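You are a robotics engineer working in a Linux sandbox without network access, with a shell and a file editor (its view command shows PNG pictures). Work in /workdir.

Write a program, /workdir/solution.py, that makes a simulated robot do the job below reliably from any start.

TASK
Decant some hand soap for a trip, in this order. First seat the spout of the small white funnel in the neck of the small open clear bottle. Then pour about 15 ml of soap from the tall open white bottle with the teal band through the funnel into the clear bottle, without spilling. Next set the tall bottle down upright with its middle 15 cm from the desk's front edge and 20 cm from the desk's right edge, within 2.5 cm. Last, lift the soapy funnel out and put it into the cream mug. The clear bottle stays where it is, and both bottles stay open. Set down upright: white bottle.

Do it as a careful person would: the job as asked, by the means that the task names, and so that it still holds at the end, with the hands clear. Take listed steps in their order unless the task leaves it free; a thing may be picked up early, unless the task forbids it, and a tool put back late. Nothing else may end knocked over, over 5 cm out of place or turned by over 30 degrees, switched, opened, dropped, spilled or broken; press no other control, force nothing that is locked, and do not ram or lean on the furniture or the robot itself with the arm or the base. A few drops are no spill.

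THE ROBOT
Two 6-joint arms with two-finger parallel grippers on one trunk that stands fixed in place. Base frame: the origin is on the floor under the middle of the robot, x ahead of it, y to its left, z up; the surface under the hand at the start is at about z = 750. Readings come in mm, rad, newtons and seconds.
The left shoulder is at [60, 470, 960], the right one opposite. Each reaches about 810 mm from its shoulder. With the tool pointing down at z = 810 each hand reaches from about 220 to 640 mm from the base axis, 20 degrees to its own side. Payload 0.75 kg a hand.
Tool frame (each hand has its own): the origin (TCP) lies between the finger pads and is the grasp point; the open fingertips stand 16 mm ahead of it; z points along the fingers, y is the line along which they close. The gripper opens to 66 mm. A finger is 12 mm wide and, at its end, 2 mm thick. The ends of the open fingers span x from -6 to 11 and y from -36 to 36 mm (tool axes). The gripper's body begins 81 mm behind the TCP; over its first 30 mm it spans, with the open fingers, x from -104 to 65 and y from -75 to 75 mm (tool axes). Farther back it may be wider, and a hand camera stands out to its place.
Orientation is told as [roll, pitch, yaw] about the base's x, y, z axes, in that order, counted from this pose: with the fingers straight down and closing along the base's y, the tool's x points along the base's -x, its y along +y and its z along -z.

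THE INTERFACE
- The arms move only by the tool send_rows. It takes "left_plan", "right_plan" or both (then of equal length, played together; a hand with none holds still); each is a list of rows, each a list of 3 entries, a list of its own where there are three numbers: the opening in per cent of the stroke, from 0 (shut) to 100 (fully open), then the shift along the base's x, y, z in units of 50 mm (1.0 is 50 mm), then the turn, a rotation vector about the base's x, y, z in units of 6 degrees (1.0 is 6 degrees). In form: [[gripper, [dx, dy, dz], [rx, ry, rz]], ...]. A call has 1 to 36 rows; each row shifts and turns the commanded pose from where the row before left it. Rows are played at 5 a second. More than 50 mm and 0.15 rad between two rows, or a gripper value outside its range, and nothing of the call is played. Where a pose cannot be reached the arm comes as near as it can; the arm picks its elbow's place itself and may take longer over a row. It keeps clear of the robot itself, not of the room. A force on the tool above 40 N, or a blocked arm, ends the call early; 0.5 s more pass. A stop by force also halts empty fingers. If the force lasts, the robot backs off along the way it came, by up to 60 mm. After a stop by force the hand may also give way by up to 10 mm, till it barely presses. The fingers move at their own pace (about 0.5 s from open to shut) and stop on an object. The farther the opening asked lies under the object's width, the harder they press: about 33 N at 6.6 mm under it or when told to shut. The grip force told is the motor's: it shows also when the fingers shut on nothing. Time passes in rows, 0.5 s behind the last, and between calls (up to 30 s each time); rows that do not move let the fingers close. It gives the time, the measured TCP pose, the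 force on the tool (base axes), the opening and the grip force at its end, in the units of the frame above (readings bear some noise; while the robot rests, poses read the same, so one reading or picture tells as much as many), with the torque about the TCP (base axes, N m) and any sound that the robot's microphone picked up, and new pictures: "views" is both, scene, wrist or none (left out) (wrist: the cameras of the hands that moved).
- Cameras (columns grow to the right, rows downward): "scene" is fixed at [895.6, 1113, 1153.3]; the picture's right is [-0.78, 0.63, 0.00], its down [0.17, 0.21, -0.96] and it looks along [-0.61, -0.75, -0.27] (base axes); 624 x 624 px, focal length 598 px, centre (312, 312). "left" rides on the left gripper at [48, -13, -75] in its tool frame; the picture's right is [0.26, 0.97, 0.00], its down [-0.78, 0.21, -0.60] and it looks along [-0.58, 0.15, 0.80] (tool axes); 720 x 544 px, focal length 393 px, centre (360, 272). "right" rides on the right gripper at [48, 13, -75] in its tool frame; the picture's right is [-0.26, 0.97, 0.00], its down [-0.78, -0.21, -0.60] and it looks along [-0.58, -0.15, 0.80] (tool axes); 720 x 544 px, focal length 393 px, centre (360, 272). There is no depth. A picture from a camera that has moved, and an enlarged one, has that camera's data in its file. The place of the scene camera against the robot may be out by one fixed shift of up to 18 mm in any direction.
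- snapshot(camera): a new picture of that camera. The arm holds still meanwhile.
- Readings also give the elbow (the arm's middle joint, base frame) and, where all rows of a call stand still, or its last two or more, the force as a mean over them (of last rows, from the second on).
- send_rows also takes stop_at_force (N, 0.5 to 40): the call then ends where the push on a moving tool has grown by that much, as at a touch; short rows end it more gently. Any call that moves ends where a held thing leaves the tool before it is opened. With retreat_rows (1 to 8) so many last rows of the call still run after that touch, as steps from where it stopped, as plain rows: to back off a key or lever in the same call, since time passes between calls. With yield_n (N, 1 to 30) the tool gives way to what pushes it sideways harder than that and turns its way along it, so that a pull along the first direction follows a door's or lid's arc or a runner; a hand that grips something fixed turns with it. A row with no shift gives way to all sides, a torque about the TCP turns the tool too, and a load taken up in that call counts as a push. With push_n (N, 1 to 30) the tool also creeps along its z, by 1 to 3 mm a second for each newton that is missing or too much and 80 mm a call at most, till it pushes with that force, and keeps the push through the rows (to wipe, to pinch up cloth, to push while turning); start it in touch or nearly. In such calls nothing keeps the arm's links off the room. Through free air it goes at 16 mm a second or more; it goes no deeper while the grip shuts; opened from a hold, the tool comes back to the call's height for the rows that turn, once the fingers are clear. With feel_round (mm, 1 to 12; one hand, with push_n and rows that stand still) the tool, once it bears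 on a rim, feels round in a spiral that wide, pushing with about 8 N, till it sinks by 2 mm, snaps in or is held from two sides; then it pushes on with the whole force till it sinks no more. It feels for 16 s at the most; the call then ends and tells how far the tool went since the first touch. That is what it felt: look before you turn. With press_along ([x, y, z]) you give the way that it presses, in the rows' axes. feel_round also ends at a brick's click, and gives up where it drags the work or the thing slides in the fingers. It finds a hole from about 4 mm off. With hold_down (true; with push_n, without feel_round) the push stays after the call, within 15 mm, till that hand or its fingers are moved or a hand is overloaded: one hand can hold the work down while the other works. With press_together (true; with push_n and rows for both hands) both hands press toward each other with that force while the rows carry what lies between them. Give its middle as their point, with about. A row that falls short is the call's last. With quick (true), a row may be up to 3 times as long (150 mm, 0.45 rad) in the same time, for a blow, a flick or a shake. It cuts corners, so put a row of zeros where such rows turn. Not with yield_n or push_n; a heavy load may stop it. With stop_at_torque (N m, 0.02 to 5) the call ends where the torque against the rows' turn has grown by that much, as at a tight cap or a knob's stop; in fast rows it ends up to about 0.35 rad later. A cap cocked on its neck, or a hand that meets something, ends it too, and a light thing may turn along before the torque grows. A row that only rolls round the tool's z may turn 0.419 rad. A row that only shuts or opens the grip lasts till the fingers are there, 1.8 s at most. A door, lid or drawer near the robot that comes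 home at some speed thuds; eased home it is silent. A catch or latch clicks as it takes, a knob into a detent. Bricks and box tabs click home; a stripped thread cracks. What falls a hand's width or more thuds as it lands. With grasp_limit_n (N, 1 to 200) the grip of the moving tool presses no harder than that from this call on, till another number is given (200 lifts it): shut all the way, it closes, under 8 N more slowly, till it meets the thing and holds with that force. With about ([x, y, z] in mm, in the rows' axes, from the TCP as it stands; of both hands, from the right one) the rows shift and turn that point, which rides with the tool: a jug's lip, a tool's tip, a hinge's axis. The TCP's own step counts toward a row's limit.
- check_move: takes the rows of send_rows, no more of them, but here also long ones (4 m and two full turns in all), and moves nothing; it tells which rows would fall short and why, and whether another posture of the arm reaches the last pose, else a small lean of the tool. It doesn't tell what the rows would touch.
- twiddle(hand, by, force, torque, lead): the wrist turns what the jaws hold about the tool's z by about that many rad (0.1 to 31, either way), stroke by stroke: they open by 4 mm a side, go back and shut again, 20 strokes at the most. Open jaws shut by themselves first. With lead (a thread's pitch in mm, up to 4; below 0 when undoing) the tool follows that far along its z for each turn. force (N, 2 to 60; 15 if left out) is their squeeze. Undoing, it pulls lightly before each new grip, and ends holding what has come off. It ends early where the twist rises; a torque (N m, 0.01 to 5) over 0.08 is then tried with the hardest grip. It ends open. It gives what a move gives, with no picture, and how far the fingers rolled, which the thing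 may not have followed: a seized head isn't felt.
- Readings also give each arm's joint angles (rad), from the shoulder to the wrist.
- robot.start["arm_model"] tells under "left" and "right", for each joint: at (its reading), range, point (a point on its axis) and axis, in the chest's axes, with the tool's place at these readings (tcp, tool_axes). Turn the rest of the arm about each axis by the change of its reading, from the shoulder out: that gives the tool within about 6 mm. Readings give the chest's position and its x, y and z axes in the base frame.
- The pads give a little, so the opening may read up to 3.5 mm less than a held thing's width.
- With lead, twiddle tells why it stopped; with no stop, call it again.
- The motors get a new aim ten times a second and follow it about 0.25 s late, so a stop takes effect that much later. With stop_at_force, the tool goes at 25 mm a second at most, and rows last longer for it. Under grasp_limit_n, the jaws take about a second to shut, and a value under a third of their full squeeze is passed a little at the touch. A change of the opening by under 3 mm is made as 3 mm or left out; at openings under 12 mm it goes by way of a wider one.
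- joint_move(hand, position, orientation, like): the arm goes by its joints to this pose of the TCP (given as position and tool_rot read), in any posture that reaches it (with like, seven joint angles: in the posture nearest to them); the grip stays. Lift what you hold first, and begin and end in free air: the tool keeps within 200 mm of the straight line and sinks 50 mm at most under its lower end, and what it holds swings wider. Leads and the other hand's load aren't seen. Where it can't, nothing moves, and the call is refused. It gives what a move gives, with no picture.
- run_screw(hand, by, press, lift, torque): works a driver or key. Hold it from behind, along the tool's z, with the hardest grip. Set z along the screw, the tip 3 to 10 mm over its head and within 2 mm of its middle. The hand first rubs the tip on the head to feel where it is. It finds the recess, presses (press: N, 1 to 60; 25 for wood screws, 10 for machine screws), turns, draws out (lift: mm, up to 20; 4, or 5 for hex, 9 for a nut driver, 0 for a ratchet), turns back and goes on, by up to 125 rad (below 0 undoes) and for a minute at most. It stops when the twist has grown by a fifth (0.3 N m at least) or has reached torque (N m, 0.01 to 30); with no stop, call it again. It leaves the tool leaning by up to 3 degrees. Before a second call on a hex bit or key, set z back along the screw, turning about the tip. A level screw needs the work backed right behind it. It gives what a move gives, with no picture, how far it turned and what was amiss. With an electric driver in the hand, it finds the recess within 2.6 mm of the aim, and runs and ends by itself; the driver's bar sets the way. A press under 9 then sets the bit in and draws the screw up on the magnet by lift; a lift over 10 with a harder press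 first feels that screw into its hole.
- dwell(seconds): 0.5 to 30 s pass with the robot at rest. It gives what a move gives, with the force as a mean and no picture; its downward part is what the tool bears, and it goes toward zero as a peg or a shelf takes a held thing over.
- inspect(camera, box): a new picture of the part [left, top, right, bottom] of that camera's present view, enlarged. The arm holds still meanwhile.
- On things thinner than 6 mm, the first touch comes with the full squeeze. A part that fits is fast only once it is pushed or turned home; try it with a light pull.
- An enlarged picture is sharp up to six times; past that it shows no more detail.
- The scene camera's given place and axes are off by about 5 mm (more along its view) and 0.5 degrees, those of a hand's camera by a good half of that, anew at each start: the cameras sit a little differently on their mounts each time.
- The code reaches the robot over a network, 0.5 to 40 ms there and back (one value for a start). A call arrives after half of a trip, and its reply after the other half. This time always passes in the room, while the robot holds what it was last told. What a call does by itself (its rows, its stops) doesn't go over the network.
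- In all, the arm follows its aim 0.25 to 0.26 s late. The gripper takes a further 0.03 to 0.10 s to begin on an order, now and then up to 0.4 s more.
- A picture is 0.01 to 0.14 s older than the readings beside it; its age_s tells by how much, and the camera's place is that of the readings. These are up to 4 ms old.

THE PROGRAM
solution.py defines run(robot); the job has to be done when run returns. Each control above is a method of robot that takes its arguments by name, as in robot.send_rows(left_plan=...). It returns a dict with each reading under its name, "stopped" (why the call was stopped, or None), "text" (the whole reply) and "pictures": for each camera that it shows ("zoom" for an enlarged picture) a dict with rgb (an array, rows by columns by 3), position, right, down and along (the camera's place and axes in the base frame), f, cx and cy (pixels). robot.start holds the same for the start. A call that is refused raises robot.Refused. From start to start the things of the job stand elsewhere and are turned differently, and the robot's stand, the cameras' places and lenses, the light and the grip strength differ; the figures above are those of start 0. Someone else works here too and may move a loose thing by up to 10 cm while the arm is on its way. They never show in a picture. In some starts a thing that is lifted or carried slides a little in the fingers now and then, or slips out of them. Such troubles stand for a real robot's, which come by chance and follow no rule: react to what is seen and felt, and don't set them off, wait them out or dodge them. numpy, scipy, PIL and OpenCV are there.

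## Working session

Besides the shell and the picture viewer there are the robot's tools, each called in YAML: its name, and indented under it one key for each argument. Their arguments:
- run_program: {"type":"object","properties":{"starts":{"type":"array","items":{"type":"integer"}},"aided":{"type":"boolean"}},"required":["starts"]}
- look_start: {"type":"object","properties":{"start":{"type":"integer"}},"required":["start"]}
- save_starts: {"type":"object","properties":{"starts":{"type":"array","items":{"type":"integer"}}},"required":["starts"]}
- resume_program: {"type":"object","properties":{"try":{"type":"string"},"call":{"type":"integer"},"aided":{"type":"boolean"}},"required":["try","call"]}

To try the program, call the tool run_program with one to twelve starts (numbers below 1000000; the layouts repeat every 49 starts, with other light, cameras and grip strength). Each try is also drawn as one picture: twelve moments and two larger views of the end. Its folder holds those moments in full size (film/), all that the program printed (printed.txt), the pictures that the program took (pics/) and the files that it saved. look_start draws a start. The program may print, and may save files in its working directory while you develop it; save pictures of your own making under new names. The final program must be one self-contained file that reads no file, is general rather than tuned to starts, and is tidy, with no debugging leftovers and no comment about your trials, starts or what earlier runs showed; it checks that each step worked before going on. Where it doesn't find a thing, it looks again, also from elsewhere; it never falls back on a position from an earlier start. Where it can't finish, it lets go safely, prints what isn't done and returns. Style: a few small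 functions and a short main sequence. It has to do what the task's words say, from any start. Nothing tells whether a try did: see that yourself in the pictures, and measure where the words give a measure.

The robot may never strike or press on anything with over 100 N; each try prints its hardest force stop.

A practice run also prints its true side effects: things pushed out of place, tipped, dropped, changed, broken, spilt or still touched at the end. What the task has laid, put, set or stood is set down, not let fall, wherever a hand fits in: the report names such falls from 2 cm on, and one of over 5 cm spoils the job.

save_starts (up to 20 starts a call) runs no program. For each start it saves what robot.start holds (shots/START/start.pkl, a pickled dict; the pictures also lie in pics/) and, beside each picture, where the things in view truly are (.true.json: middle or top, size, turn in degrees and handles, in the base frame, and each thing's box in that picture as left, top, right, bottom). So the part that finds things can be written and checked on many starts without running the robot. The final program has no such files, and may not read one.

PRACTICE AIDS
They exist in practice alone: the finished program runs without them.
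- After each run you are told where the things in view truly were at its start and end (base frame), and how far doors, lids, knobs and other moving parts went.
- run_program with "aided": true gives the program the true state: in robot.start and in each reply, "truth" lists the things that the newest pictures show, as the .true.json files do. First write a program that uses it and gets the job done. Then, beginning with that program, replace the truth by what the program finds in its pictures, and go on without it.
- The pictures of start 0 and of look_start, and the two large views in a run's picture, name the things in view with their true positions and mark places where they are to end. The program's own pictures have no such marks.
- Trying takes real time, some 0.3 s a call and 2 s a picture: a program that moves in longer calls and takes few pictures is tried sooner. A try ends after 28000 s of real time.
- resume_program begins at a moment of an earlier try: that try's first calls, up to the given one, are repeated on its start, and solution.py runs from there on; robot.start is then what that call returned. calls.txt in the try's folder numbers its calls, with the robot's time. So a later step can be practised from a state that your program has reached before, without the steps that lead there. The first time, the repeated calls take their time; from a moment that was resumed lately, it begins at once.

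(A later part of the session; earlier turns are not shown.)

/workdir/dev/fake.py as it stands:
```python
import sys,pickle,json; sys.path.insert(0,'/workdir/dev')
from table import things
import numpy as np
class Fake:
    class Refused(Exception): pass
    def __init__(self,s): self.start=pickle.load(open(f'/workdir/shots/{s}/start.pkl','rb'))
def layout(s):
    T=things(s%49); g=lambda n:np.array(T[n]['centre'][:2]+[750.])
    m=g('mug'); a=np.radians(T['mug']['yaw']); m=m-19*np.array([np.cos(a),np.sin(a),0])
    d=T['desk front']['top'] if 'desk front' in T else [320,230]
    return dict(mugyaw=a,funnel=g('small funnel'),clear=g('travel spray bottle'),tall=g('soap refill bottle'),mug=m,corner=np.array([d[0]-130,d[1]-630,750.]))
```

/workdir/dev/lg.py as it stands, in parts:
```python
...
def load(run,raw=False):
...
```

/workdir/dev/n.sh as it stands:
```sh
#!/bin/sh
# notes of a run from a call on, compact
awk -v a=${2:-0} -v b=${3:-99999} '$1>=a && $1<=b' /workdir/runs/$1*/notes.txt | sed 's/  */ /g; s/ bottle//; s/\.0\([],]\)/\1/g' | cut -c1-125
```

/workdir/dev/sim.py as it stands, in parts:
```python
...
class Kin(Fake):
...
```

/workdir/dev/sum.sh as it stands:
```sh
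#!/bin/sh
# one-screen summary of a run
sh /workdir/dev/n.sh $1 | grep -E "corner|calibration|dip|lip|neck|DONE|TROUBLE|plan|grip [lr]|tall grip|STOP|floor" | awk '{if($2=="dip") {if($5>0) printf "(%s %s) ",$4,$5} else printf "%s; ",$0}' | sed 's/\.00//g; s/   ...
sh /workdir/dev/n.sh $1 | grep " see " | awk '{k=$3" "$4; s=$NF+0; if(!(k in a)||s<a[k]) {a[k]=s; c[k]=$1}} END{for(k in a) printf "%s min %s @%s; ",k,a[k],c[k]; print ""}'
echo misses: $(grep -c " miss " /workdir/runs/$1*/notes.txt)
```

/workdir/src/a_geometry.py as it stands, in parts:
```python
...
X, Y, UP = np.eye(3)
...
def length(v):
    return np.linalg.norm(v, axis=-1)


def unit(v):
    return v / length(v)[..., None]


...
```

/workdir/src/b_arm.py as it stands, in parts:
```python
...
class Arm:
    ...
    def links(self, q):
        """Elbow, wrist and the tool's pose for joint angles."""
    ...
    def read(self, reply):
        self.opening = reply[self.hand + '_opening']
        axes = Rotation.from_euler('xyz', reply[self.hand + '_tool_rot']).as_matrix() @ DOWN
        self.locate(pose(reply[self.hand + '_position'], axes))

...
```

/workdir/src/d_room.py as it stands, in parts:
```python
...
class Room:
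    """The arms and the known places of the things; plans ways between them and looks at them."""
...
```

```bash
cd /workdir; for s in 64 71 54 61 72 96; do echo "== $s"; sh dev/sum.sh 046_start$s; done
```

```text
== 64
 30 calibration 1.49 [-0.7 0. 0.1 1.8 0.8 -1.2] [-0. -0. 0. 0.8 -0.6 2.7]; 33 corner 134 -450 0.63 0.65; 33 funnel grip right 100 40 25; 62 neck [437.4 -77.6 748.2] ax[-0.6 -0. ] 0.43 [-0.8 1.5 0.6]; 136 neck [437.5 -76.5 747.6] ax[ 0.7 -1.3] 0.41 [-1.6 1.6 0.9]; 167 DONE seat_funnel; 168 tall grip 10 25; 195 plan pour 90 18.92; 206 lip [ 0.7 -11.3 49. ] [-0.3 13.4 -7.3] 63.86 0.58; 209 lip [-0.2 1.7 43.3] [ 0.6 0.4 -1.6] 63.83 0.59; (81.60 4.35) (81.70 3.26) (82.20 4.08) (82.61 2.99) 259 DONE pour; 274 DONE set_down; 274 funnel grip left 50 45 25; 291 plan mug -50 25 19.20 20; 326 mug floor 0.63; 326 DONE stow_funnel; 
left clear min 0.45 @198; right mug min 0.44 @304; left funnel min 0.54 @285; right funnel min 0.48 @305; right tall min 0.4 @170; left mug min 0.55 @325; 
misses: 44
== 71
 30 calibration 25.49 [ 1. -0. 0.1 -2.9 1.7 -0.6] [-0.2 -0. 0. 1.5 0.8 5.8]; 33 corner 186 -446 0.66 0.72; 33 funnel grip right 60 25 25; 63 neck [491.9 -86.3 749.2] ax[-0.1 -0.1] 0.45 [2.4 1.2 0.6]; 84 DONE seat_funnel; 85 tall grip 10 25; 112 plan pour 95 15.83; 118 TROUBLE pour the tall has slid in the fingers; 163 tall grip 10 25; 184 STOPPED stopped in row 7 (right hand): the held thing left the tool; the commanded pose is now the measured one; 184 TROUBLE pour stopped in row 7 (right hand): the held thing left the tool; the commanded pose is now the measured one; 216 tall grip 10 25; 243 plan pour 95 16.65; 254 lip [ 1.7 -14.3 47.9] [-1.4 16.8 -8. ] 62.24 0.55; 257 lip [ 0.8 1.2 38.9] [-0.5 1.4 1.1] 62.63 0.48; 260 TROUBLE pour the tall has slid in the fingers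; 305 tall grip 10 25; 332 plan pour 90 20.16; 343 lip [ 1.5 -9.2 52.3] [ -1.1 11.4 -10.8] 63.42 0.65; 346 lip [ 1.1 3.1 42.2] [-0.7 -1. -0.8] 63.38 0.58; (84.69 2.04) (85.20 2.04) (85.88 3.12) (86.34 3.53) (86.89 3.26) (85.99 1.77) 408 DONE pour; 423 DONE set_down; 423 funnel grip right 40 20 25; 444 plan mug 50 30 11 20; 468 mug floor 0.64; 468 DONE stow_funnel; 
left clear min 0.43 @246; left funnel min 0.54 @456; right funnel min 0.58 @36; right tall min 0.4 @87; left mug min 0.4 @455; 
misses: 7
== 54
 30 calibration 1.11 [-1.2 0.1 -0.1 2.9 1.1 3.6] [-2.3 0.1 -0.3 6.7 1. -4.8]; 33 corner 136 -396 0.65 0.63; 33 funnel grip left -90 45 25; 65 neck [442.8 9. 749.4] ax[0.9 0.2] 0.43 [0.1 1.3 0.3]; 86 DONE seat_funnel; 87 tall grip 10 25; 114 plan pour 90 18.79; 125 lip [ -2.9 -17.5 48.4] [ 3.3 19.6 -7.4] 63.91 0.53; 128 lip [-0.3 3.7 41.6] [ 0.7 -1.6 -0.6] 63.51 0.42; (83.55 2.99) (84.89 5.98) (84.78 3.26) (84.82 2.17) 187 DONE pour; 201 DONE set_down; 201 funnel grip left -70 25 25; 222 plan mug -50 5 18.96 20; 261 mug floor 0.56; 261 DONE stow_funnel; 
right clear min 0.45 @85; left clear min 0.45 @117; right mug min 0.41 @244; left funnel min 0.54 @43; right funnel min 0.55 @227; right tall min 0.42 @200; left mug min 0.49 @260; 
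misses: 7
== 61
 30 calibration 3.29 [ 0.9 -0.1 -0. -3. 0.1 -1. ] [ 0.9 0. 0.1 -1.6 0.2 0.8]; 33 corner 190 -452 0.67 0.81; 37 funnel grip left -90 65 17.10; 68 neck [ 520.6 -124.4 748.8] ax[-0.3 0.4] 0.47 [ 2.4 1.2 -1. ]; 142 neck [ 520.6 -124.2 748.3] ax[-0.3 0.4] 0.47 [ 2.3 1.7 -1.5]; 217 neck [ 520.9 -125.1 749.2] ax[-0.2 0.2] 0.44 [ 3.1 1.3 -1.2]; 280 TROUBLE seat_funnel the spout does not go into the neck; 312 neck [ 520.8 -125.8 749. ] ax[-0.4 -0.2] 0.46 [ 2.9 1.4 -1.3]; 344 neck [ 520.6 -125.4 748.9] ax[-0.7 -0. ] 0.46 [ 2.6 1.4 -1.2]; 389 DONE seat_funnel; 390 tall grip 10 25; 412 plan pour 95 17.09; 423 lip [ 3.5 -10.4 53.6] [ -3.4 12.7 -13.2] 63.90 0.56; 426 lip [-0.7 3.1 41.9] [ 0.9 -0.8 -1.6] 64.03 0.50; (82.98 3.67) (83.29 2.85) (83.72 1.36) (84.21 3.12) (84.94 3.40) 482 DONE pour; 496 DONE set_down; 496 funnel grip left -80 70 18.32; 513 plan mug -80 50 23.29 20; 539 mug floor 0.56; 539 DONE stow_funnel; 
right clear min 0.5 @36; left clear min 0.42 @415; right mug min 0.42 @526; left funnel min 0.54 @507; right funnel min 0.48 @523; right tall min 0.41 @464; left mug min 0.46 @538; 
misses: 125
== 72
 30 calibration 9.31 [ 1.1 0.1 0.1 -3.9 1.5 -0.5] [-0.9 -0. -0.1 5. 0. -1.1]; 33 corner 232 -396 0.64 0.79; 37 funnel grip left -110 70 14.28; 71 neck [569.1 -83.4 749. ] ax[1.3 0.6] 0.40 [ 6.5 3.4 -2.7]; 146 neck [568.9 -83.9 748. ] ax[1.3 0.9] 0.42 [ 3.3 3.7 -1. ]; 222 neck [568.5 -84. 748.2] ax[1.2 0.3] 0.43 [ 2.1 3.9 -1.1]; 285 TROUBLE seat_funnel the spout does not go into the neck; 315 neck [569. -84.3 749.5] ax[0.2 0.2] 0.43 [1.3 3.6 0.8]; 338 DONE seat_funnel; 339 tall grip 10 25; 360 plan pour 90 20.02; 373 lip [ -7.2 -14.3 52.5] [ 7.6 16.4 -10.9] 64.24 0.57; 376 lip [ 0.7 2.7 38.7] [-0.3 -0.6 2.9] 64.20 0.46; (80.97 3.53) (81.11 2.17) (81.42 3.40) (81.74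 3.12) (81.95 2.85) 429 DONE pour; 445 DONE set_down; 445 funnel grip right 0 40 25; 470 plan mug 50 35 4.32 19.64; 497 mug floor 0.65; 497 DONE stow_funnel; 
right clear min 0.47 @337; left clear min 0.43 @363; left funnel min 0.57 @47; right funnel min 0.5 @142; right tall min 0.45 @408; left mug min 0.42 @483; 
misses: 104
== 96
 30 calibration 1.79 [ 1.8 0.1 -0.1 -5.2 1.1 2.9] [-0.6 -0.1 -0.1 2.3 1.7 0.8]; 33 corner 186 -350 0.66 0.75; 33 funnel grip left -10 40 25; 67 neck [498.7 56. 750.9] ax[ 0.6 -0.2] 0.44 [-0.9 0.2 -1.2]; 106 DONE seat_funnel; 107 tall grip 10 25; 132 plan pour 90 12.30; 143 lip [ 0.6 -12.5 52.4] [ -0.2 14.7 -10.7] 63.86 0.58; 146 lip [ 0.3 0.3 44.8] [ 0.1 1.9 -3.1] 63.43 0.47; (80.27 0.54) (80.89 2.31) (81.63 2.99) (81.84 3.53) (82.64 3.40) (82.07 2.31) 202 DONE pour; 216 DONE set_down; 216 funnel grip left -10 25 25; 233 plan mug -40 5 18.98 20; 261 mug floor 0.66; 261 DONE stow_funnel; 
right clear min 0.43 @105; left clear min 0.45 @135; right mug min 0.43 @249; left funnel min 0.55 @40; right funnel min 0.53 @250; right tall min 0.45 @132; left mug min 0.53 @260; 
misses: 16
```

```bash
cd /workdir; sh dev/n.sh 046_start61 60 146 | grep -vE " see " | cut -c1-100; echo; sh dev/n.sh 046_start71 112 124;  sh dev/n.sh 046_start71 160 188; sh dev/n.sh 046_start71 250 266
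```

```text
 60 true funnel [517, -128, 876] 0
 60 viewpoint right 10.00 28.00 252.00 34.00 28.34
 64 viewpoint right 100.00 28.00 252.00 34.00 29.72
 68 neck [ 520.6 -124.4 748.8] ax[-0.3 0.4] 0.47 [ 2.4 1.2 -1. ]
 68 miss [-5.5 -0.3] 18.81 0 [0. 0.]
 69 true funnel [518, -127, 868] 0
 70 miss [-4.1 0.3] 10.70 0 [0. 0.]
 71 true funnel [523, -127, 863] 1
 72 miss [0.5 0.5] 6.22 0 [0. 0.]
 73 true funnel [523, -127, 860] 1
 74 miss [1.1 0.2] 3.13 0 [0. 0.]
 76 miss [1.1 0.2] 2.62 0 [0. 0.]
 77 true funnel [520, -126, 857] 0
 78 miss [-1.7 -0. ] 0.02 0 [0. 0.]
 79 true funnel [522, -127, 861] 1
 80 miss [-0.1 -0.3] 3.59 0 [0. 0.]
 81 true funnel [523, -126, 857] 0
 82 miss [1.9 0.6] -0.06 10.59 [-0.5 -0.2]
 83 true funnel [524, -125, 859] 0
 83 true clear [522, -127, 789] 1
 84 true clear [522, -127, 789] 0
 84 miss [2.4 1.7] 1.15 0 [-0.5 -0.2]
 85 true funnel [522, -128, 863] 0
 86 miss [-0.1 -0.3] 5.65 0 [-0.5 -0.2]
 87 true funnel [521, -128, 862] 1
 88 miss [-0.9 -0.6] 4.32 0 [-0.5 -0.2]
 89 true funnel [521, -127, 861] 1
 90 miss [-0.9 -0.5] 3.76 0 [-0.5 -0.2]
 91 true funnel [521, -127, 861] 0
 92 miss [-0.4 0.1] 3.41 0 [-0.5 -0.2]
 93 true funnel [521, -127, 857] 0
 94 miss [-0.1 -1.8] 0.12 10.41 [-0.5 1.2]
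 95 true funnel [521, -126, 859] 0
 96 miss [ 0.1 -1.2] 1.58 0 [-0.5 1.2]
 97 true funnel [522, -127, 860] 0
 98 miss [ 0.1 -1.4] 3.14 0 [-0.5 1.2]
 99 true funnel [522, -125, 860] 0
100 miss [0.3 0.7] 2.97 0 [-0.5 1.2]
101 true funnel [522, -125, 857] 0
102 true clear [522, -128, 789] 0
102 miss [1.6 0.1] 0.30 9.97 [-1.5 0.8]
103 true funnel [522, -124, 858] 1
103 true clear [522, -127, 789] 0
104 miss [1.7 1.1] 0.78 0 [-1.5 0.8]
105 true funnel [522, -126, 860] 1
106 miss [0.6 0.4] 2.43 0 [-1.5 0.8]
107 true funnel [521, -126, 860] 1
108 miss [-2.4 2.1] 2.38 9.43 [ 1. -1.8]
109 true funnel [521, -125, 858] 1
110 miss [-2.4 3.1] 1.05 0 [ 1. -1.8]
111 true funnel [522, -127, 864] 1
112 miss [-0.8 2.1] 7.05 0 [ 1. -1.8]
113 true funnel [524, -128, 867] 1
114 miss [0.8 0.6] 9.45 0 [ 1. -1.8]
115 true funnel [523, -129, 864] 1
116 miss [ 0.1 -0.5] 7.09 0 [ 1. -1.8]
117 true funnel [522, -129, 857] 1
118 miss [-0.2 -1.2] 0.18 0 [ 1. -1.8]
119 true funnel [523, -128, 858] 1
120 miss [-0. -0.1] 1.23 0 [ 1. -1.8]
121 true funnel [522, -128, 857] 1
121 true clear [522, -128, 789] 0
122 miss [ 0.9 -4.5] 0.24 8.23 [-1. 1.8]
123 true funnel [522, -128, 859] 1
123 true clear [522, -127, 789] 0
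124 miss [ 1.3 -3.8] 1.92 0 [-1. 1.8]
125 true funnel [522, -125, 858] 1
126 miss [ 1. -0.8] 0.58 0 [-1. 1.8]
127 true funnel [523, -124, 860] 1
128 miss [1. 0.5] 2.66 0 [-1. 1.8]
129 true funnel [520, -125, 860] 1
130 miss [-1.8 -0.1] 2.32 0 [-1. 1.8]
131 true funnel [522, -124, 883] 1
133 true funnel [516, -127, 877] 0
134 viewpoint right 10.00 28.00 252.00 34.00 27.68
135 true funnel [517, -128, 880] 0
138 viewpoint right 100.00 33.00 252.00 34.00 29.40
139 true funnel [517, -128, 881] 0
140 true funnel [517, -128, 882] 0
142 true funnel [517, -128, 881] 0
142 neck [ 520.6 -124.2 748.3] ax[-0.3 0.4] 0.47 [ 2.3 1.7 -1.5]
142 miss [-6. 0.1] 24.57 0 [0. 0.]
143 true funnel [520, -128, 882] 2
144 miss [-2.4 -0.9] 24.86 0 [0. 0.]
145 true funnel [520, -127, 870] 1
146 miss [-1.9 -0.8] 13.50 0 [0. 0.]

112 see right tall [ 423.9 -205.6 784.9] ax[2. 0.8] 0.46
112 plan pour 95.00 15.83
112 viewpoint left -80.00 28.00 276.00 19.00 26.30
113 true tall [431, -207, 877] 0
114 true tall [431, -207, 878] 0
115 see left clear [492.8 -90.1 746.3] ax[0.9 0.9] 0.45
116 see left funnel [491.4 -82.3 802.2] ax[-1.8 -0.7] 0.61
117 true tall [504, -168, 868] 4
118 see right tall [ 503.8 -165. 777.4] ax[-5.5 0. ] 0.50
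118 grip [ 8.8 -0.2 8.3]
118 TROUBLE pour the tall has slid in the fingers
119 true tall [505, -168, 868] 4
122 true tall [435, -203, 893] 2
123 see right tall [ 431.4 -199.6 802.8] ax[-1.9 -0.5] 0.48
124 true tall [429, -207, 858] 0
162 search tall [ 428. -204. 750.] ax[0. 0.] 0.60 0.12
162 search mug [256. 132. 750.] ax[0. 0.] 0.46 0.11
162 search funnel [492. -88. 802.] ax[0. 0.] 0.52 0.13
163 tall grip 10.00 25.00
165 see right tall [ 425.6 -204.9 749.5] ax[0.3 0.2] 0.60
167 see right tall [ 425.8 -205.3 749.7] ax[0.6 0.3] 0.64
169 see right tall [ 425.5 -205.1 749.5] ax[1. 0.4] 0.60
171 see right tall [ 425.9 -205.4 749.9] ax[1. 0.4] 0.60
174 see right tall [ 426.4 -204.7 749.7] ax[0.3 0.2] 0.64
182 true tall [431, -207, 840] 0
183 true tall [431, -206, 840] 0
183 shut 27.10 [177.9 -1.8 21.7] ax[-99.7 0.4] z-0.08
184 STOPPED stopped in row 7 (right hand): the held thing left the tool; the commanded pose is now the measured one
184 true tall [431, -210, 840] 0
184 TROUBLE pour stopped in row 7 (right hand): the held thing left the tool; the commanded pose is now the measured one
250 true tall [503, -187, 879] 62
251 true tall [503, -187, 880] 63
252 see left clear [491.5 -85.1 749.3] ax[0.2 0.5] 0.48
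253 see left funnel [491.5 -82.4 802.2] ax[-1.8 -0.6] 0.63
254 lip [ 1.7 -14.3 47.9] [-1.4 16.8 -8. ] 62.24 0.55
255 true tall [502, -171, 871] 62
256 true tall [502, -172, 872] 63
257 lip [ 0.8 1.2 38.9] [-0.5 1.4 1.1] 62.63 0.48
259 see right tall [ 500.7 -247.8 830.5] ax[-4.9 88.9] z0.45 0.47
259 grip [12.9 0. 8.5]
260 true tall [510, -163, 879] 4
260 TROUBLE pour the tall has slid in the fingers
264 true tall [432, -209, 886] 1
265 see right tall [ 426.8 -206.3 795.1] ax[-0.3 0. ] 0.45
266 true tall [430, -212, 858] 1
```

```bash
cd /workdir; cat > dev/mi.py <<'E'
import re,sys,glob,numpy as np
np.set_printoptions(precision=1,suppress=True)
num=lambda s:[float(v) for v in re.findall(r'-?\d+\.?\d*',s)]
for r in sys.argv[1:]:
  for run in sorted(glob.glob(f'/workdir/runs/{r}*')):
    T={}; seq=[]; est=None; yaws=[]
    for l in open(run+'/notes.txt'):
        w=l.split()
        if w[1]=='true': T[w[2]]=np.array(num(l)[1:])
        elif w[1]=='viewpoint': yaws.append(float(w[3]))
        elif w[1]=='see' and w[3]=='funnel': est=np.array(num(l)[1:4])
        elif w[1]=='neck': v=num(l); mouth=np.array(v[1:4])+[.78*v[4],.78*v[5],78]; seq.append((yaws[-2:],[]))
        elif w[1]=='miss' and seq: v=num(l); seq[-1][1].append((*(est-mouth),*(T['funnel'][:3]-T['clear'][:3]-[0,0,68]),v[4]))
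    for y,s in seq:
        s=np.array(s); ok=(s[:,2]>-2.5); d=(s[:,:3]-s[:,3:6])[ok]
        print(run[14:],y,len(s),'bias',d.mean(0),'sd',d.std(0),'dips',' '.join(('IN' if not k else '')+f'({a[0]:.1f},{a[1]:.1f},{a[2]:.0f})' for a,k in zip(s,ok) if a[6]))
E
python3 dev/mi.py 044 045 046
```

```text
044_start0 [10.0, 100.0] 23 bias [-0.6  0.  -0.5] sd [0.4 0.3 0.3] dips (-1.1,-1.5,-0) IN(-0.6,0.0,-4)
044_start21 [-40.0, -90.0] 7 bias [-0.2 -0.6 -0.4] sd [0.3 0.4 0.1] dips IN(-0.2,-0.8,-5)
044_start35 [0.0, 90.0] 10 bias [-0.3 -0.3 -1.1] sd [0.3 0.4 0.3] dips IN(-1.6,0.6,-8)
044_start5 [0.0, 100.0] 24 bias [-1.2  5.3 -1.9] sd [0.4 0.4 0.3] dips (-0.0,-1.7,-2) (-0.1,0.6,-2) (0.1,-0.4,-2) (0.6,-0.2,-2)
045_start15 [0.0, 100.0] 24 bias [-0.5 -0.2  0.4] sd [0.4 0.5 0.3] dips (-0.5,-0.5,0) (0.3,-0.1,0) (0.8,0.3,0) (0.9,0.3,0) (1.2,0.4,0) (1.5,0.8,0) (0.5,0.2,0) IN(-0.5,1.9,-8)
045_start15 [0.0, 100.0] 9 bias [ 0.1 -1.5  0.2] sd [0.2 0.6 0.4] dips IN(-0.5,0.0,-6)
045_start39 [10.0, 90.0] 13 bias [ 0.5 -0.5  0.5] sd [0.3 0.9 0.4] dips (1.8,-2.0,1) IN(-0.9,-0.8,-4)
045_start5 [10.0, 110.0] 24 bias [ 0.3 -0.2 -2. ] sd [0.4 0.7 0.3] dips IN(-0.8,1.5,-2) (0.9,-0.2,-2) (0.4,0.8,-2)
045_start5 [20.0, 110.0] 17 bias [ 0.1 -1.1 -0.3] sd [0.4 0.9 0.4] dips (1.3,-1.1,-0) IN(-0.7,-2.1,-6)
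045_start8 [10.0, 100.0] 12 bias [ 0.1  0.7 -0.3] sd [0.3 0.7 0.3] dips (1.1,-0.9,-0) IN(-0.4,1.2,-5)
046_start54 [10.0, 110.0] 7 bias [ 0.  -0.5  0.1] sd [0.2 0.3 0.2] dips IN(-2.1,1.5,-7)
046_start61 [10.0, 100.0] 32 bias [ 0.2 -0.9 -0.2] sd [0.4 0.6 0.3] dips (1.4,0.2,-0) (-0.6,-0.7,0) (0.1,0.7,0) (-1.1,-0.1,2) (-0.1,-3.0,0)
046_start61 [10.0, 100.0] 32 bias [-0.  -2.2  0.7] sd [0.5 0.9 0.3] dips (-0.1,-1.1,1) (-0.2,-0.7,2) (0.1,0.7,1) (-2.1,-0.0,1) (1.4,-0.4,1) (-0.5,0.8,1)
046_start61 [10.0, 100.0] 32 bias [-0.1 -1.9 -0.5] sd [0.6 0.6 0.3] dips (0.4,0.7,-0) (-1.5,-1.4,-0) (0.2,-1.4,-0) (-0.7,-0.3,1) (2.1,-0.4,-0) (-1.1,1.8,-1)
046_start61 [20.0, 110.0] 10 bias [-0.1  0.   0.2] sd [0.3 0.3 0.3] dips (0.2,-0.7,0) (-0.7,0.7,-1)
046_start61 [20.0, 110.0] 19 bias [0.  0.1 0. ] sd [0.4 0.4 0.4] dips (-0.8,-1.0,0) IN(-0.5,0.0,-4)
046_start64 [-40.0, -100.0] 32 bias [-0.  -0.2 -0.1] sd [0.6 0.6 0.3] dips (1.5,0.5,0) (0.5,1.0,0) (2.5,-1.9,0) (-0.2,-1.3,-0) (-1.0,0.4,0) (-2.9,-1.7,-0)
046_start64 [-40.0, -100.0] 12 bias [-0.1 -0.   0.3] sd [0.5 0.2 0.2] dips (2.4,-1.0,1) IN(-1.5,-1.8,-9)
046_start71 [-30.0, -90.0] 7 bias [ 0.5 -0.8 -0.1] sd [0.3 0.1 0.2] dips IN(-1.1,-1.8,-6)
046_start72 [0.0, 80.0] 32 bias [-0.  -0.8 -0.1] sd [0.4 0.8 0.3] dips (0.7,0.0,-0) (-0.6,-0.5,0) (-1.7,1.4,-0) (0.5,2.8,0) (0.4,-3.0,0) (1.1,-1.9,0) (2.2,1.5,-0)
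046_start72 [0.0, 80.0] 32 bias [-0.2 -1.2  0.9] sd [0.6 0.5 0.3] dips (0.1,-0.4,1) (-1.1,2.2,1) (1.2,0.4,1) (0.1,-0.9,1) (-1.4,0.5,1) (-1.1,-2.8,1)
046_start72 [0.0, 80.0] 32 bias [-0.2 -0.9  0.6] sd [0.6 0.6 0.3] dips (0.7,-0.5,0) (-2.6,-0.5,1) (0.1,0.8,1) (-1.0,-1.8,1) (0.2,2.0,2)
046_start72 [0.0, 90.0] 8 bias [ 0.   0.7 -0.9] sd [0.2 0.4 0.4] dips IN(-0.5,0.1,-4)
046_start96 [20.0, 100.0] 16 bias [-0.2  0.4 -0.1] sd [0.4 0.3 0.3] dips (1.0,-1.9,-0) (1.5,-0.7,-0) (2.5,1.0,-0) IN(-1.7,3.0,-8)
```

```bash
cd /workdir; cat > dev/mk2.py <<'E'
exec(open('/workdir/dev/sim.py').read().split("if __name__")[0])
import re,sys,pickle
num=lambda s:[float(v) for v in re.findall(r'-?\d+\.?\d*',s)]
run='runs/'+sys.argv[1]; c0=int(sys.argv[2]); c1=int(sys.argv[3])
P=pickle.load(open(run+'/plays.pkl','rb')); start,S=pickle.load(open(run+'/states.pkl','rb'))
d,arms=pickle.loads(S[c0]); room=Room(Kin(5))
for a,v in zip(room.arms,arms): vars(a).update(v)
arm=[a for a in room.arms if a.holds][0]; held=arm.held; T=None
for l in open(run+'/notes.txt'):
    w=l.split(); c=int(w[0])
    if w[1]=='true' and w[2]=='funnel': T=np.array(num(l)[1:])
    if c0<=c<=c1 and w[1]=='see' and w[3]=='funnel': est=np.array(num(l)[1:7])
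    if c0<=c<=c1 and w[1]=='miss':
        p=[p for p in P if p['call']<=c and p['hand']==arm.hand][-1]
        k=(arm.links(p['q'])[2]@held)
        if c==c0: t0=T[:3]-k[:3,3]
        print(c,'kin',k[:3,3],'vis-kin',est[:3]-k[:3,3],'tilt',est[3:5]-100*k[:2,2],'true-kin',T[:3]-k[:3,3]-t0,'dip',num(l)[4],'F',p['force'])
E
cd dev; python3 mk2.py 046_start61 68 131; python3 mk2.py 046_start64 62 100
```

```text
68 kin [ 515.4 -125.2  845.3] vis-kin [-0.1  0.1  0.3] tilt [0.  0.1] true-kin [0. 0. 0.] dip 0.0 F [4.8, -3.3, -2.4]
70 kin [ 516.7 -124.3  837.4] vis-kin [ 0.1 -0.2  0.1] tilt [ 0.2 -0.2] true-kin [-0.3  0.1 -0.1] dip 0.0 F [-6.6, 6.3, 8.8]
72 kin [ 521.5 -124.1  832.9] vis-kin [-0.1 -0.2  0.1] tilt [ 0.  -0.3] true-kin [-0.2 -0.1 -0.6] dip 0.0 F [0.5, -0.3, 4.7]
74 kin [ 522.  -124.2  829.7] vis-kin [-0.1 -0.3  0.2] tilt [ 0.1 -0.3] true-kin [-0.6 -0.  -0.5] dip 0.0 F [-2.7, 2.2, 6.1]
76 kin [ 521.5 -123.7  829.1] vis-kin [ 0.3 -0.7  0.3] tilt [ 0.  -0.3] true-kin [-0.2 -0.5  0.2] dip 0.0 F [-4.5, 4.2, 4.9]
78 kin [ 518.5 -123.6  826.6] vis-kin [ 0.2 -0.7  0.2] tilt [ 0.1 -0.3] true-kin [-0.1  0.3 -0.3] dip 0.0 F [-12.2, 10.2, 8.6]
80 kin [ 520.6 -124.8  830.3] vis-kin [ 0.1 -0.3  0. ] tilt [ 0.  -0.3] true-kin [-0.3  0.5  0. ] dip 0.0 F [4.3, -4.1, -6.6]
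82 kin [ 521.6 -123.4  826.6] vis-kin [ 0.2 -0.5  0.1] tilt [ 0.1 -0.5] true-kin [-0.2  0.1 -0.3] dip 10.59 F [-8.9, 8.8, 10.7]
84 kin [ 522.6 -122.7  828. ] vis-kin [-0.2 -0.3 -0.1] tilt [ 0.3 -0.6] true-kin [-0.2  0.5  0.2] dip 0.0 F [6.5, -7.3, -10.0]
86 kin [ 520.3 -125.1  832.3] vis-kin [ 0.  -0.2  0.1] tilt [ 0.2 -0.6] true-kin [ 0.1 -0.1  0. ] dip 0.0 F [11.8, -9.0, -11.9]
88 kin [ 519.4 -125.3  830.9] vis-kin [ 0.1 -0.4  0.2] tilt [ 0.1 -0.4] true-kin [-0.   0.   0.4] dip 0.0 F [1.2, 0.2, 3.2]
90 kin [ 519.4 -125.1  830.4] vis-kin [-0.  -0.4  0.1] tilt [ 0.1 -0.4] true-kin [-0.1  0.8 -0.1] dip 0.0 F [-6.0, 5.1, 3.8]
92 kin [ 519.5 -124.9  830. ] vis-kin [ 0.4 -0.   0.2] tilt [ 0.1 -0.6] true-kin [-0.1  0.7  0.3] dip 0.0 F [-5.0, 3.9, 4.0]
94 kin [ 519.4 -124.3  826.4] vis-kin [ 0.4 -0.5  0.5] tilt [ 0.1 -0.5] true-kin [ 0.   0.1 -0.2] dip 10.41 F [-5.8, 4.5, 8.5]
96 kin [ 519.9 -123.7  828. ] vis-kin [ 0.3 -0.7  0.3] tilt [ 0.1 -0.5] true-kin [-0.5  0.5  0.3] dip 0.0 F [7.0, -8.1, -9.5]
98 kin [ 520.2 -124.5  829.7] vis-kin [ 0.2 -0.3  0.2] tilt [ 0.2 -0.6] true-kin [ 0.1  0.3 -0.4] dip 0.0 F [10.7, -10.8, -11.8]
100 kin [ 520.2 -122.6  829.6] vis-kin [ 0.4 -0.1  0.1] tilt [ 0.2 -0.6] true-kin [ 0.2  0.4 -0.3] dip 0.0 F [3.2, -4.6, -8.7]
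102 kin [ 520.2 -122.4  826.8] vis-kin [ 0.3 -1.   0.3] tilt [ 0.2 -0.4] true-kin [ 0.2  0.2 -0.6] dip 9.97 F [-9.3, 7.4, 10.8]
104 kin [ 520.2 -121.9  827.1] vis-kin [ 0.5 -0.6  0.4] tilt [ 0.2 -0.6] true-kin [0.2 0.7 0.2] dip 0.0 F [0.3, -3.0, -5.3]
106 kin [ 519.2 -123.2  829. ] vis-kin [ 0.6 -0.2  0.2] tilt [ 0.2 -0.6] true-kin [ 1.2 -0.   0.3] dip 0.0 F [6.9, -5.1, -9.8]
108 kin [ 518.9 -124.1  829. ] vis-kin [ 0.4 -0.1  0.1] tilt [ 0.2 -0.6] true-kin [0.5 0.9 0.3] dip 9.43 F [2.9, -1.9, 4.3]
110 kin [ 518.8 -122.1  827.6] vis-kin [ 0.3 -1.   0.2] tilt [ 0.2 -0.5] true-kin [ 0.5 -0.1 -0.3] dip 0.0 F [3.2, -3.4, -7.7]
112 kin [ 520.8 -124.5  833.7] vis-kin [0.3 0.  0.1] tilt [ 0.2 -0.5] true-kin [-0.4  0.3 -0.4] dip 0.0 F [6.8, -5.7, -8.7]
114 kin [ 522.4 -126.1  836.1] vis-kin [0.3 0.2 0.1] tilt [ 0.2 -0.5] true-kin [-0.   0.9  0.2] dip 0.0 F [1.8, 1.2, 2.5]
116 kin [ 521.4 -127.   833.7] vis-kin [ 0.6 -0.1  0.1] tilt [ 0.2 -0.5] true-kin [-0.   0.7 -0.4] dip 0.0 F [0.9, 0.7, 4.6]
118 kin [ 520.9 -126.7  826.7] vis-kin [ 0.3 -0.5  0.2] tilt [ 0.2 -0.5] true-kin [-0.5  0.5 -0.4] dip 0.0 F [-6.6, 7.6, 9.0]
120 kin [ 521.2 -125.5  827.6] vis-kin [ 0.4 -0.8  0.4] tilt [ 0.1 -0.4] true-kin [ 0.2  0.3 -0.4] dip 0.0 F [2.9, -4.5, -7.1]
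122 kin [ 520.  -126.4  826.5] vis-kin [ 0.3 -0.7  0.5] tilt [ 0.2 -0.5] true-kin [ 0.4  1.1 -0.2] dip 8.23 F [2.1, -2.9, 3.5]
124 kin [ 520.9 -125.7  828.3] vis-kin [ 0.1 -0.9  0.4] tilt [-0.  0.] true-kin [-0.5  0.4 -0. ] dip 0.0 F [9.9, -11.5, -12.2]
126 kin [ 520.4 -122.3  827.1] vis-kin [ 0.1 -1.1  0.2] tilt [-0.1  0.2] true-kin [-0.   0.   0.2] dip 0.0 F [5.2, -7.2, -8.1]
128 kin [ 520.7 -122.2  829.5] vis-kin [-0.  -0.2 -0.1] tilt [-0.1  0. ] true-kin [ 0.7  1.  -0.3] dip 0.0 F [10.8, -11.9, -12.3]
130 kin [ 517.6 -122.7  829. ] vis-kin [ 0.3 -0.2  0.1] tilt [-0.1  0. ] true-kin [0.8 0.5 0.3] dip 0.0 F [4.9, -7.6, -10.8]
62 kin [435.5 -79.2 844.6] vis-kin [1.  1.4 2.3] tilt [-0.1 -0.6] true-kin [0. 0. 0.] dip 0.0 F [-3.8, -8.2, -3.9]
64 kin [438.1 -76.6 839.6] vis-kin [-0.4  0.3  0.3] tilt [-0.1  0. ] true-kin [-1.6 -1.5 -2. ] dip 0.0 F [0.3, 2.7, 5.0]
66 kin [438.2 -77.1 831.8] vis-kin [-0.4  0.6  0.1] tilt [-0.2 -0. ] true-kin [-1.6 -1.  -2.2] dip 0.0 F [-3.2, -3.7, 3.3]
68 kin [437.9 -77.5 829.9] vis-kin [-0.7 -0.6  0. ] tilt [ 0.6 -0.1] true-kin [-1.3 -0.6 -2.3] dip 0.0 F [-2.1, -0.7, 5.0]
70 kin [437.8 -77.7 829.6] vis-kin [-0.4  0.4  0.1] tilt [0.1 0. ] true-kin [-1.3 -1.5 -3. ] dip 0.0 F [-4.1, -6.5, 3.0]
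72 kin [438.6 -77.8 826.1] vis-kin [-0.2  0.7  0.2] tilt [-0.3 -0.1] true-kin [-1.1 -0.4 -2.6] dip 10.46 F [-2.9, -5.2, 9.3]
74 kin [438.6 -77.2 830.6] vis-kin [-0.5 -0.4  0.1] tilt [ 0.5 -0. ] true-kin [-1. -1. -2.] dip 0.0 F [7.5, 10.0, -6.0]
76 kin [438.2 -76.7 831.1] vis-kin [-0.5 -0.6  0.1] tilt [ 0.5 -0.1] true-kin [-1.6 -1.5 -2.5] dip 0.0 F [7.2, 10.5, -5.8]
78 kin [437.5 -77.2 825.9] vis-kin [-0.1  0.6  0.4] tilt [-0.2  0. ] true-kin [-1.9 -0.9 -2.4] dip 11.93 F [-1.6, -3.3, 8.6]
80 kin [436.  -76.1 830.1] vis-kin [0.  0.4 0.4] tilt [-0.1 -0.1] true-kin [-1.4 -1.1 -2.5] dip 0.0 F [4.0, 5.9, -7.4]
82 kin [438.3 -78.1 830.7] vis-kin [-0.2  0.3  0.5] tilt [-0.  -0.1] true-kin [-1.8 -1.  -2.1] dip 0.0 F [6.2, 11.7, -4.5]
84 kin [439.  -80.  825.8] vis-kin [0.4 0.5 0.5] tilt [-1.1 -0.1] true-kin [-1.5 -0.2 -2.3] dip 11.93 F [-6.5, -10.0, 8.2]
86 kin [439.5 -77.7 832.2] vis-kin [0.5 0.1 0.3] tilt [-1.1 -0.1] true-kin [-1.  -1.5 -2.6] dip 0.0 F [9.0, 13.7, -4.4]
88 kin [437.6 -77.8 828.9] vis-kin [0.5 0.2 0.1] tilt [-1.  -0.1] true-kin [-1.1 -1.4 -2.3] dip 0.0 F [0.4, -0.1, 3.9]
90 kin [437.3 -77.9 828.3] vis-kin [ 0.4  0.5 -0.2] tilt [-0.9 -0.1] true-kin [-0.8 -1.2 -2.8] dip 0.0 F [0.7, 0.0, 3.5]
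92 kin [436.7 -77.8 827.7] vis-kin [ 0.4  0.8 -0.1] tilt [-1.1 -0.1] true-kin [-1.2 -1.3 -2.2] dip 0.0 F [1.4, 0.9, 3.9]
94 kin [435.6 -78.9 830.8] vis-kin [ 0.8  0.4 -0.1] tilt [-1.1 -0.1] true-kin [-1.  -1.3 -2.3] dip 0.0 F [10.8, 15.0, -4.7]
96 kin [435.1 -78.8 830.8] vis-kin [ 0.9  0.3 -0.1] tilt [-1.1 -0.1] true-kin [-0.6 -1.4 -2.3] dip 0.0 F [1.6, 0.0, -3.3]
98 kin [435.7 -78.3 830.8] vis-kin [ 0.4 -0.1 -0.2] tilt [-0.5 -0. ] true-kin [-1.2 -0.9 -2.3] dip 0.0 F [1.4, 2.0, 2.8]
100 kin [435.9 -78.9 829.4] vis-kin [ 0.5  0.6 -0. ] tilt [-1.  -0.1] true-kin [-1.4 -1.3 -2.9] dip 0.0 F [-3.5, -5.1, 3.2]
```

```bash
cd /workdir; cat > dev/mk3.py <<'E'
exec(open('/workdir/dev/sim.py').read().split("if __name__")[0])
import re,sys,pickle
run='runs/'+sys.argv[1]; c0=int(sys.argv[2]); c1=int(sys.argv[3])
P=pickle.load(open(run+'/plays.pkl','rb'))
P=[p for p in P if c0<p['call']<=c1]
for a,b in zip(P,P[1:]):
    print(b['call'],'%.1f'%(b['t']-a['t']),'daim',1000*(b['aim']-a['aim']),'dq',1000*(b['q']-b['q0']),'creep',1000*(b['q0']-a['q']),'aim-q',1000*(b['aim']-b['q']))
E
cd dev; python3 mk3.py 046_start61 68 131 | sed 's/  */ /g'
```

```text
71 1.5 daim [ -2.3 15. 0. 90.9 -9.7 -93.4] dq [ -2.1 13.3 -1.7 90.1 -16.9 -96.3] creep [0. 0. 0. 0. 0. 0.] aim-q [ 4.9 9.3 -8.6 -25.5 -27.9 33.3]
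73 1.6 daim [ 2.8 3.8 0. 13.9 -1.6 -14.1] dq [ 0.2 5.4 2.1 39.5 -5.5 -36.9] creep [0. 0. 0. 0. 0. 0.] aim-q [ 7.5 7.8 -10.7 -51.1 -24. 56.1]
75 1.5 daim [-2.5 0. 0. 0.5 8.2 1. ] dq [-0.7 -0.8 2.4 0.1 2.7 -0.5] creep [0. 0. 0. 0. 0. 0.] aim-q [ 5.7 8.5 -13.1 -50.8 -18.5 57.6]
77 1.5 daim [-0.8 0. 0. 0.4 4.7 1. ] dq [ -0.5 2.2 -4.6 -57.2 14.9 61. ] creep [0. 0. 0. 0. 0. 0.] aim-q [ 5.4 6.3 -8.5 6.8 -28.7 -2.4]
79 1.5 daim [ -1. -47.5 0. -4.8 -1.2 3.8] dq [ -2.7 0. -3.4 48.5 1.2 -45.3] creep [0. 0. 0. 0. 0. 0.] aim-q [ 7.1 -41.2 -5.1 -46.5 -31.1 46.7]
81 1.6 daim [ 0. 56.1 0. 0. 0. 0. ] dq [ -1.7 5.7 -2.7 -16.2 -1.3 18.5] creep [0. 0. 0. 0. 0. 0.] aim-q [ 8.8 9.1 -2.4 -30.3 -29.9 28.2]
83 1.5 daim [ 0. -56.1 0. 0. 0. 0. ] dq [ -0.4 -2.3 -1.6 -22.2 -0.2 13.9] creep [0. 0. 0. 0. 0. 0.] aim-q [ 9.2 -44.6 -0.8 -8.1 -29.7 14.3]
85 1.5 daim [ 6.2 -5.3 0. -26.7 -2.9 28.5] dq [ 4.1 -6.1 0.3 -3.8 0.3 9.1] creep [0. 0. 0. 0. 0. 0.] aim-q [ 11.3 -43.9 -1.2 -31. -32.8 33.7]
87 1.5 daim [-1.3 44.6 0. 9.1 0.4 -9.5] dq [ 0.8 0.2 5.1 24.4 -0.5 -27. ] creep [0. 0. 0. 0. 0. 0.] aim-q [ 9.3 0.6 -6.2 -46.3 -31.9 51.3]
89 1.5 daim [-3.3 0.2 0. 3.2 2.6 -3.7] dq [ 0.3 0.3 0.4 -2.7 -1.3 2. ] creep [0. 0. 0. 0. 0. 0.] aim-q [ 5.8 0.4 -6.7 -40.3 -28. 45.6]
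91 1.5 daim [-1.1 0.3 0. 4.7 1.2 -5.1] dq [-0.4 0.3 0.8 4.7 0.1 -4.9] creep [0. 0. 0. 0. 0. 0.] aim-q [ 5.1 0.4 -7.5 -40.3 -26.8 45.5]
93 1.5 daim [ 0. 13.8 0. 0. 0. 0. ] dq [-1.4 5.2 0.1 9.6 1.9 -5.1] creep [0. 0. 0. 0. 0. 0.] aim-q [ 6.5 9.1 -7.6 -49.9 -28.7 50.6]
95 1.5 daim [ 0. -55.8 0. 0. 0. 0. ] dq [ -0.7 -2.5 -2.3 -28.9 1.6 26.5] creep [0. 0. 0. 0. 0. 0.] aim-q [ 7.2 -44.3 -5.3 -21. -30.3 24. ]
97 1.4 daim [-3.7 0. 0. 4. 10.3 -3.6] dq [ -0.3 -0.9 0.3 24.2 -0.3 -21.7] creep [0. 0. 0. 0. 0. 0.] aim-q [ 3.8 -43.4 -5.6 -41.2 -19.7 42.1]
99 1.6 daim [-4.5 0. 0. 3.7 12.7 -3.2] dq [-6.6 -1.6 0.6 -9.4 17.7 11.5] creep [0. 0. 0. 0. 0. 0.] aim-q [ 5.9 -41.8 -6.2 -28.1 -24.7 27.4]
101 1.5 daim [ 0. 55.3 0. 0. 0. 0. ] dq [-0.8 5. -1.8 5. 2.2 -6.8] creep [0. 0. 0. 0. 0. 0.] aim-q [ 6.7 8.5 -4.3 -33.1 -26.9 34.2]
103 1.6 daim [ 0. -55.3 0. 0. 0. 0. ] dq [ -0.2 -0.5 -3.2 -31.1 1.3 33.3] creep [0. 0. 0. 0. 0. 0.] aim-q [ 6.9 -46.3 -1.2 -2. -28.2 0.8]
105 1.5 daim [ 5.2 -5.9 0. -26.9 0.2 28.5] dq [ 2.5 -1.6 -3.3 -18. 0. 20. ] creep [0. 0. 0. 0. 0. 0.] aim-q [ 9.7 -50.6 2.2 -11. -28.1 9.3]
107 1.5 daim [ 0. 54.6 0. 0. 0. 0. ] dq [ 0.2 0.2 5. 49. -0.5 -51.9] creep [0. 0. 0. 0. 0. 0.] aim-q [ 9.5 3.8 -2.8 -59.9 -27.6 61.3]
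109 1.5 daim [ 0. -54.6 0. 0. 0. 0. ] dq [ -0.5 -1.2 -1.1 -55.5 1.3 54.2] creep [0. 0. 0. 0. 0. 0.] aim-q [ 10. -49.6 -1.7 -4.5 -28.9 7.1]
111 1.6 daim [ 2. -0.2 0. 49.2 -14.5 -48.2] dq [ 0.5 -3.4 -1.5 53.1 -7.4 -47.9] creep [0. 0. 0. 0. 0. 0.] aim-q [ 11.5 -46.5 -0.2 -8.3 -35.9 6.9]
113 1.5 daim [ 1.8 49.9 0. 53.3 -8.1 -53.5] dq [ 3. -0.3 0.7 44.8 -12.3 -52.2] creep [0. 0. 0. 0. 0. 0.] aim-q [ 10.4 3.7 -0.9 0.2 -31.7 5.6]
115 1.5 daim [ 1. 9.2 0. 30.6 -2.4 -31.4] dq [ 1.7 3.2 3.6 36.1 -2.6 -34.6] creep [0. 0. 0. 0. 0. 0.] aim-q [ 9.7 9.7 -4.4 -5.3 -31.4 8.7]
117 1.5 daim [ -1.9 4.7 0. 10.2 2.6 -11. ] dq [ 0.4 11.7 -3.2 6.2 -0.7 -6. ] creep [0. 0. 0. 0. 0. 0.] aim-q [ 7.4 2.6 -1.2 -1.4 -28.2 3.8]
119 1.6 daim [ -3.1 -49.6 0. -41.8 5.1 42.2] dq [ -1.6 -1.8 -6. -67. 5. 67.4] creep [0. 0. 0. 0. 0. 0.] aim-q [ 5.9 -45.2 4.8 23.8 -28. -21.5]
121 1.5 daim [ 0. 52.9 0. 0. 0. 0. ] dq [ -0.1 -0.4 11.7 85.5 0.9 -82.8] creep [0. 0. 0. 0. 0. 0.] aim-q [ 6. 8.2 -6.9 -61.7 -28.9 61.3]
123 1.4 daim [ 0. -52.9 0. 0. 0. 0. ] dq [ 0.1 -3.9 0.6 -18.9 -2.8 12.9] creep [0. 0. 0. 0. 0. 0.] aim-q [ 5.9 -40.8 -7.5 -42.8 -26.1 48.4]
125 1.6 daim [-13.4 0. 0. -1.4 40.9 3.1] dq [-12.4 0.5 -5.1 -50.9 36.1 55.4] creep [0. 0. 0. 0. 0. 0.] aim-q [ 4.9 -41.2 -2.4 6.8 -21.3 -3.9]
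127 1.5 daim [ -0.4 -7.5 0. -38.8 4.7 39.7] dq [ -0. -4. 0.2 -10.3 -0.4 10.7] creep [0. 0. 0. 0. 0. 0.] aim-q [ 4.6 -44.7 -2.5 -21.8 -16.3 25.1]
129 1.5 daim [ 1. 0. 0. -0.1 2.1 0.7] dq [-0.4 -1.3 1.9 -5.2 13.4 8.4] creep [0. 0. 0. 0. 0. 0.] aim-q [ 6. -43.4 -4.4 -16.6 -27.6 17.4]
131 2.1 daim [ -0. -38.8 -16.6 -150.6 16. 157.7] dq [ -0.8 -36. -10.7 -151.4 10.9 158.2] creep [0. 0. 0. 0. 0. 0.] aim-q [ 6.7 -46.2 -10.2 -15.9 -22.5 17. ]
```

```bash
cd /workdir; cat > dev/mk4.py <<'E'
exec(open('/workdir/dev/sim.py').read().split("if __name__")[0])
import re,sys,pickle
for r in sys.argv[1:]:
  for run in sorted(glob.glob(f'/workdir/runs/{r}*')):
    P=pickle.load(open(run+'/plays.pkl','rb')); start,S=pickle.load(open(run+'/states.pkl','rb'))
    necks=[int(l.split()[0]) for l in open(run+'/notes.txt') if ' neck ' in l and 'TROUBLE' not in l]
    if not necks: continue
    d,arms=pickle.loads(S[necks[0]]); room=Room(Kin(5))
    for a,v in zip(room.arms,arms): vars(a).update(v)
    arm=[a for a in room.arms if a.holds][0]; held=arm.held
    miss={int(l.split()[0]):l for l in open(run+'/notes.txt') if ' miss ' in l}
    P=[p for p in P if p['hand']==arm.hand]; out=[]; ex=[]
    for a,b in zip(P,P[1:]):
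        da=b['aim']-a['aim']
        if b['call']+1 in miss and abs(da[[0,2,3,4,5]]).max()<1e-9:
            t0,t1=((arm.links(q)[2]@held)[:3,3] for q in (b['q0'],b['q'])); rad=unit((t0-arm.shoulder)*[1,1,0]); dd=t1-t0
            out.append((dd@rad-dd[2]*(-(t0-arm.shoulder)[2]/length((t0-arm.shoulder)[:2])),dd@np.cross(UP,rad),da[1]>0)); q=b['q']; ex.append(b['q']-b['q0'])
    out=np.array(out,float)
    print(run[14:],arm.hand,'q',np.round(q*100)/10,'n',len(out),'rms rad,tan',np.sqrt((out[:,:2]**2).mean(0)),'dq',1000*np.sqrt(np.mean(np.square(ex),0)))
E
cd dev; python3 mk4.py 044 045 046
```

```text
044_start0 left q [  7.1   9.2  10.   10.5   5.1 -12.7] n 3 rms rad,tan [0.8 1.1] dq [ 0.8  7.7  2.2 17.4  3.5 15. ]
044_start21 right q [ 6.8  7.3 11.2 -3.7  9.3  7.9] n 1 rms rad,tan [0.6 0.1] dq [ 1.3 15.1  0.6  3.9  1.7  6.3]
044_start35 left q [  6.8   9.8  13.5  24.2   9.1 -26.5] n 1 rms rad,tan [0.4 0.9] dq [ 0.4 14.3  1.4  2.   2.2  3.4]
044_start5 left q [ 8.4  5.4 15.1  4.7  3.8 -6.1] n 8 rms rad,tan [1.1 0.7] dq [ 1.   9.1  1.9 14.5  5.  16. ]
045_start15 left q [ 10.2   7.2  13.6 -10.5   1.8  11.5] n 16 rms rad,tan [0.4 0.9] dq [ 1.   8.5  1.3 21.   4.5 20.5]
045_start39 left q [ 6.7  5.7 15.2  6.8  3.7 -7.9] n 3 rms rad,tan [1.2 0.3] dq [ 0.2  7.6  0.6 10.2  5.7 10.9]
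045_start5 left q [ 9.8  5.7 15.1 -7.   4.5  9.5] n 9 rms rad,tan [1.2 1. ] dq [ 1.2 11.2  2.1 14.9  4.8 14.1]
045_start8 left q [ 10.3   9.   10.4 -10.4   4.4  12.3] n 3 rms rad,tan [1.  0.5] dq [ 1.3  6.7  0.4 14.5  6.6 13.3]
046_start54 left q [  7.8   5.7  15.3   7.6   4.6 -10.6] n 1 rms rad,tan [0.6 0.9] dq [ 0.3 19.8  0.   9.8  1.4 10.7]
046_start61 left q [  9.4   9.9   9.5 -11.9   1.1  12.3] n 40 rms rad,tan [0.5 0.8] dq [ 1.   4.2  3.  34.2  2.7 33.9]
046_start64 right q [10.4  5.5 15.6 -9.   8.7 16.4] n 15 rms rad,tan [0.8 1.2] dq [ 1.2 10.4  2.7  6.6  3.   5.3]
046_start71 right q [ 7.9  6.1 13.  -2.4  8.8  5.4] n 1 rms rad,tan [0.7 0.2] dq [ 1.5 12.4  0.7  5.4  3.1  7.5]
046_start72 left q [  7.1  10.9   8.6  17.3   4.9 -18.7] n 36 rms rad,tan [0.6 0.9] dq [ 1.1  4.4  4.3 30.4  4.5 30.3]
046_start96 left q [ 7.5  5.4 15.1  0.7  3.8 -0.8] n 7 rms rad,tan [1.2 1. ] dq [ 1.8  9.6  1.7 15.3  7.3 15.4]
```

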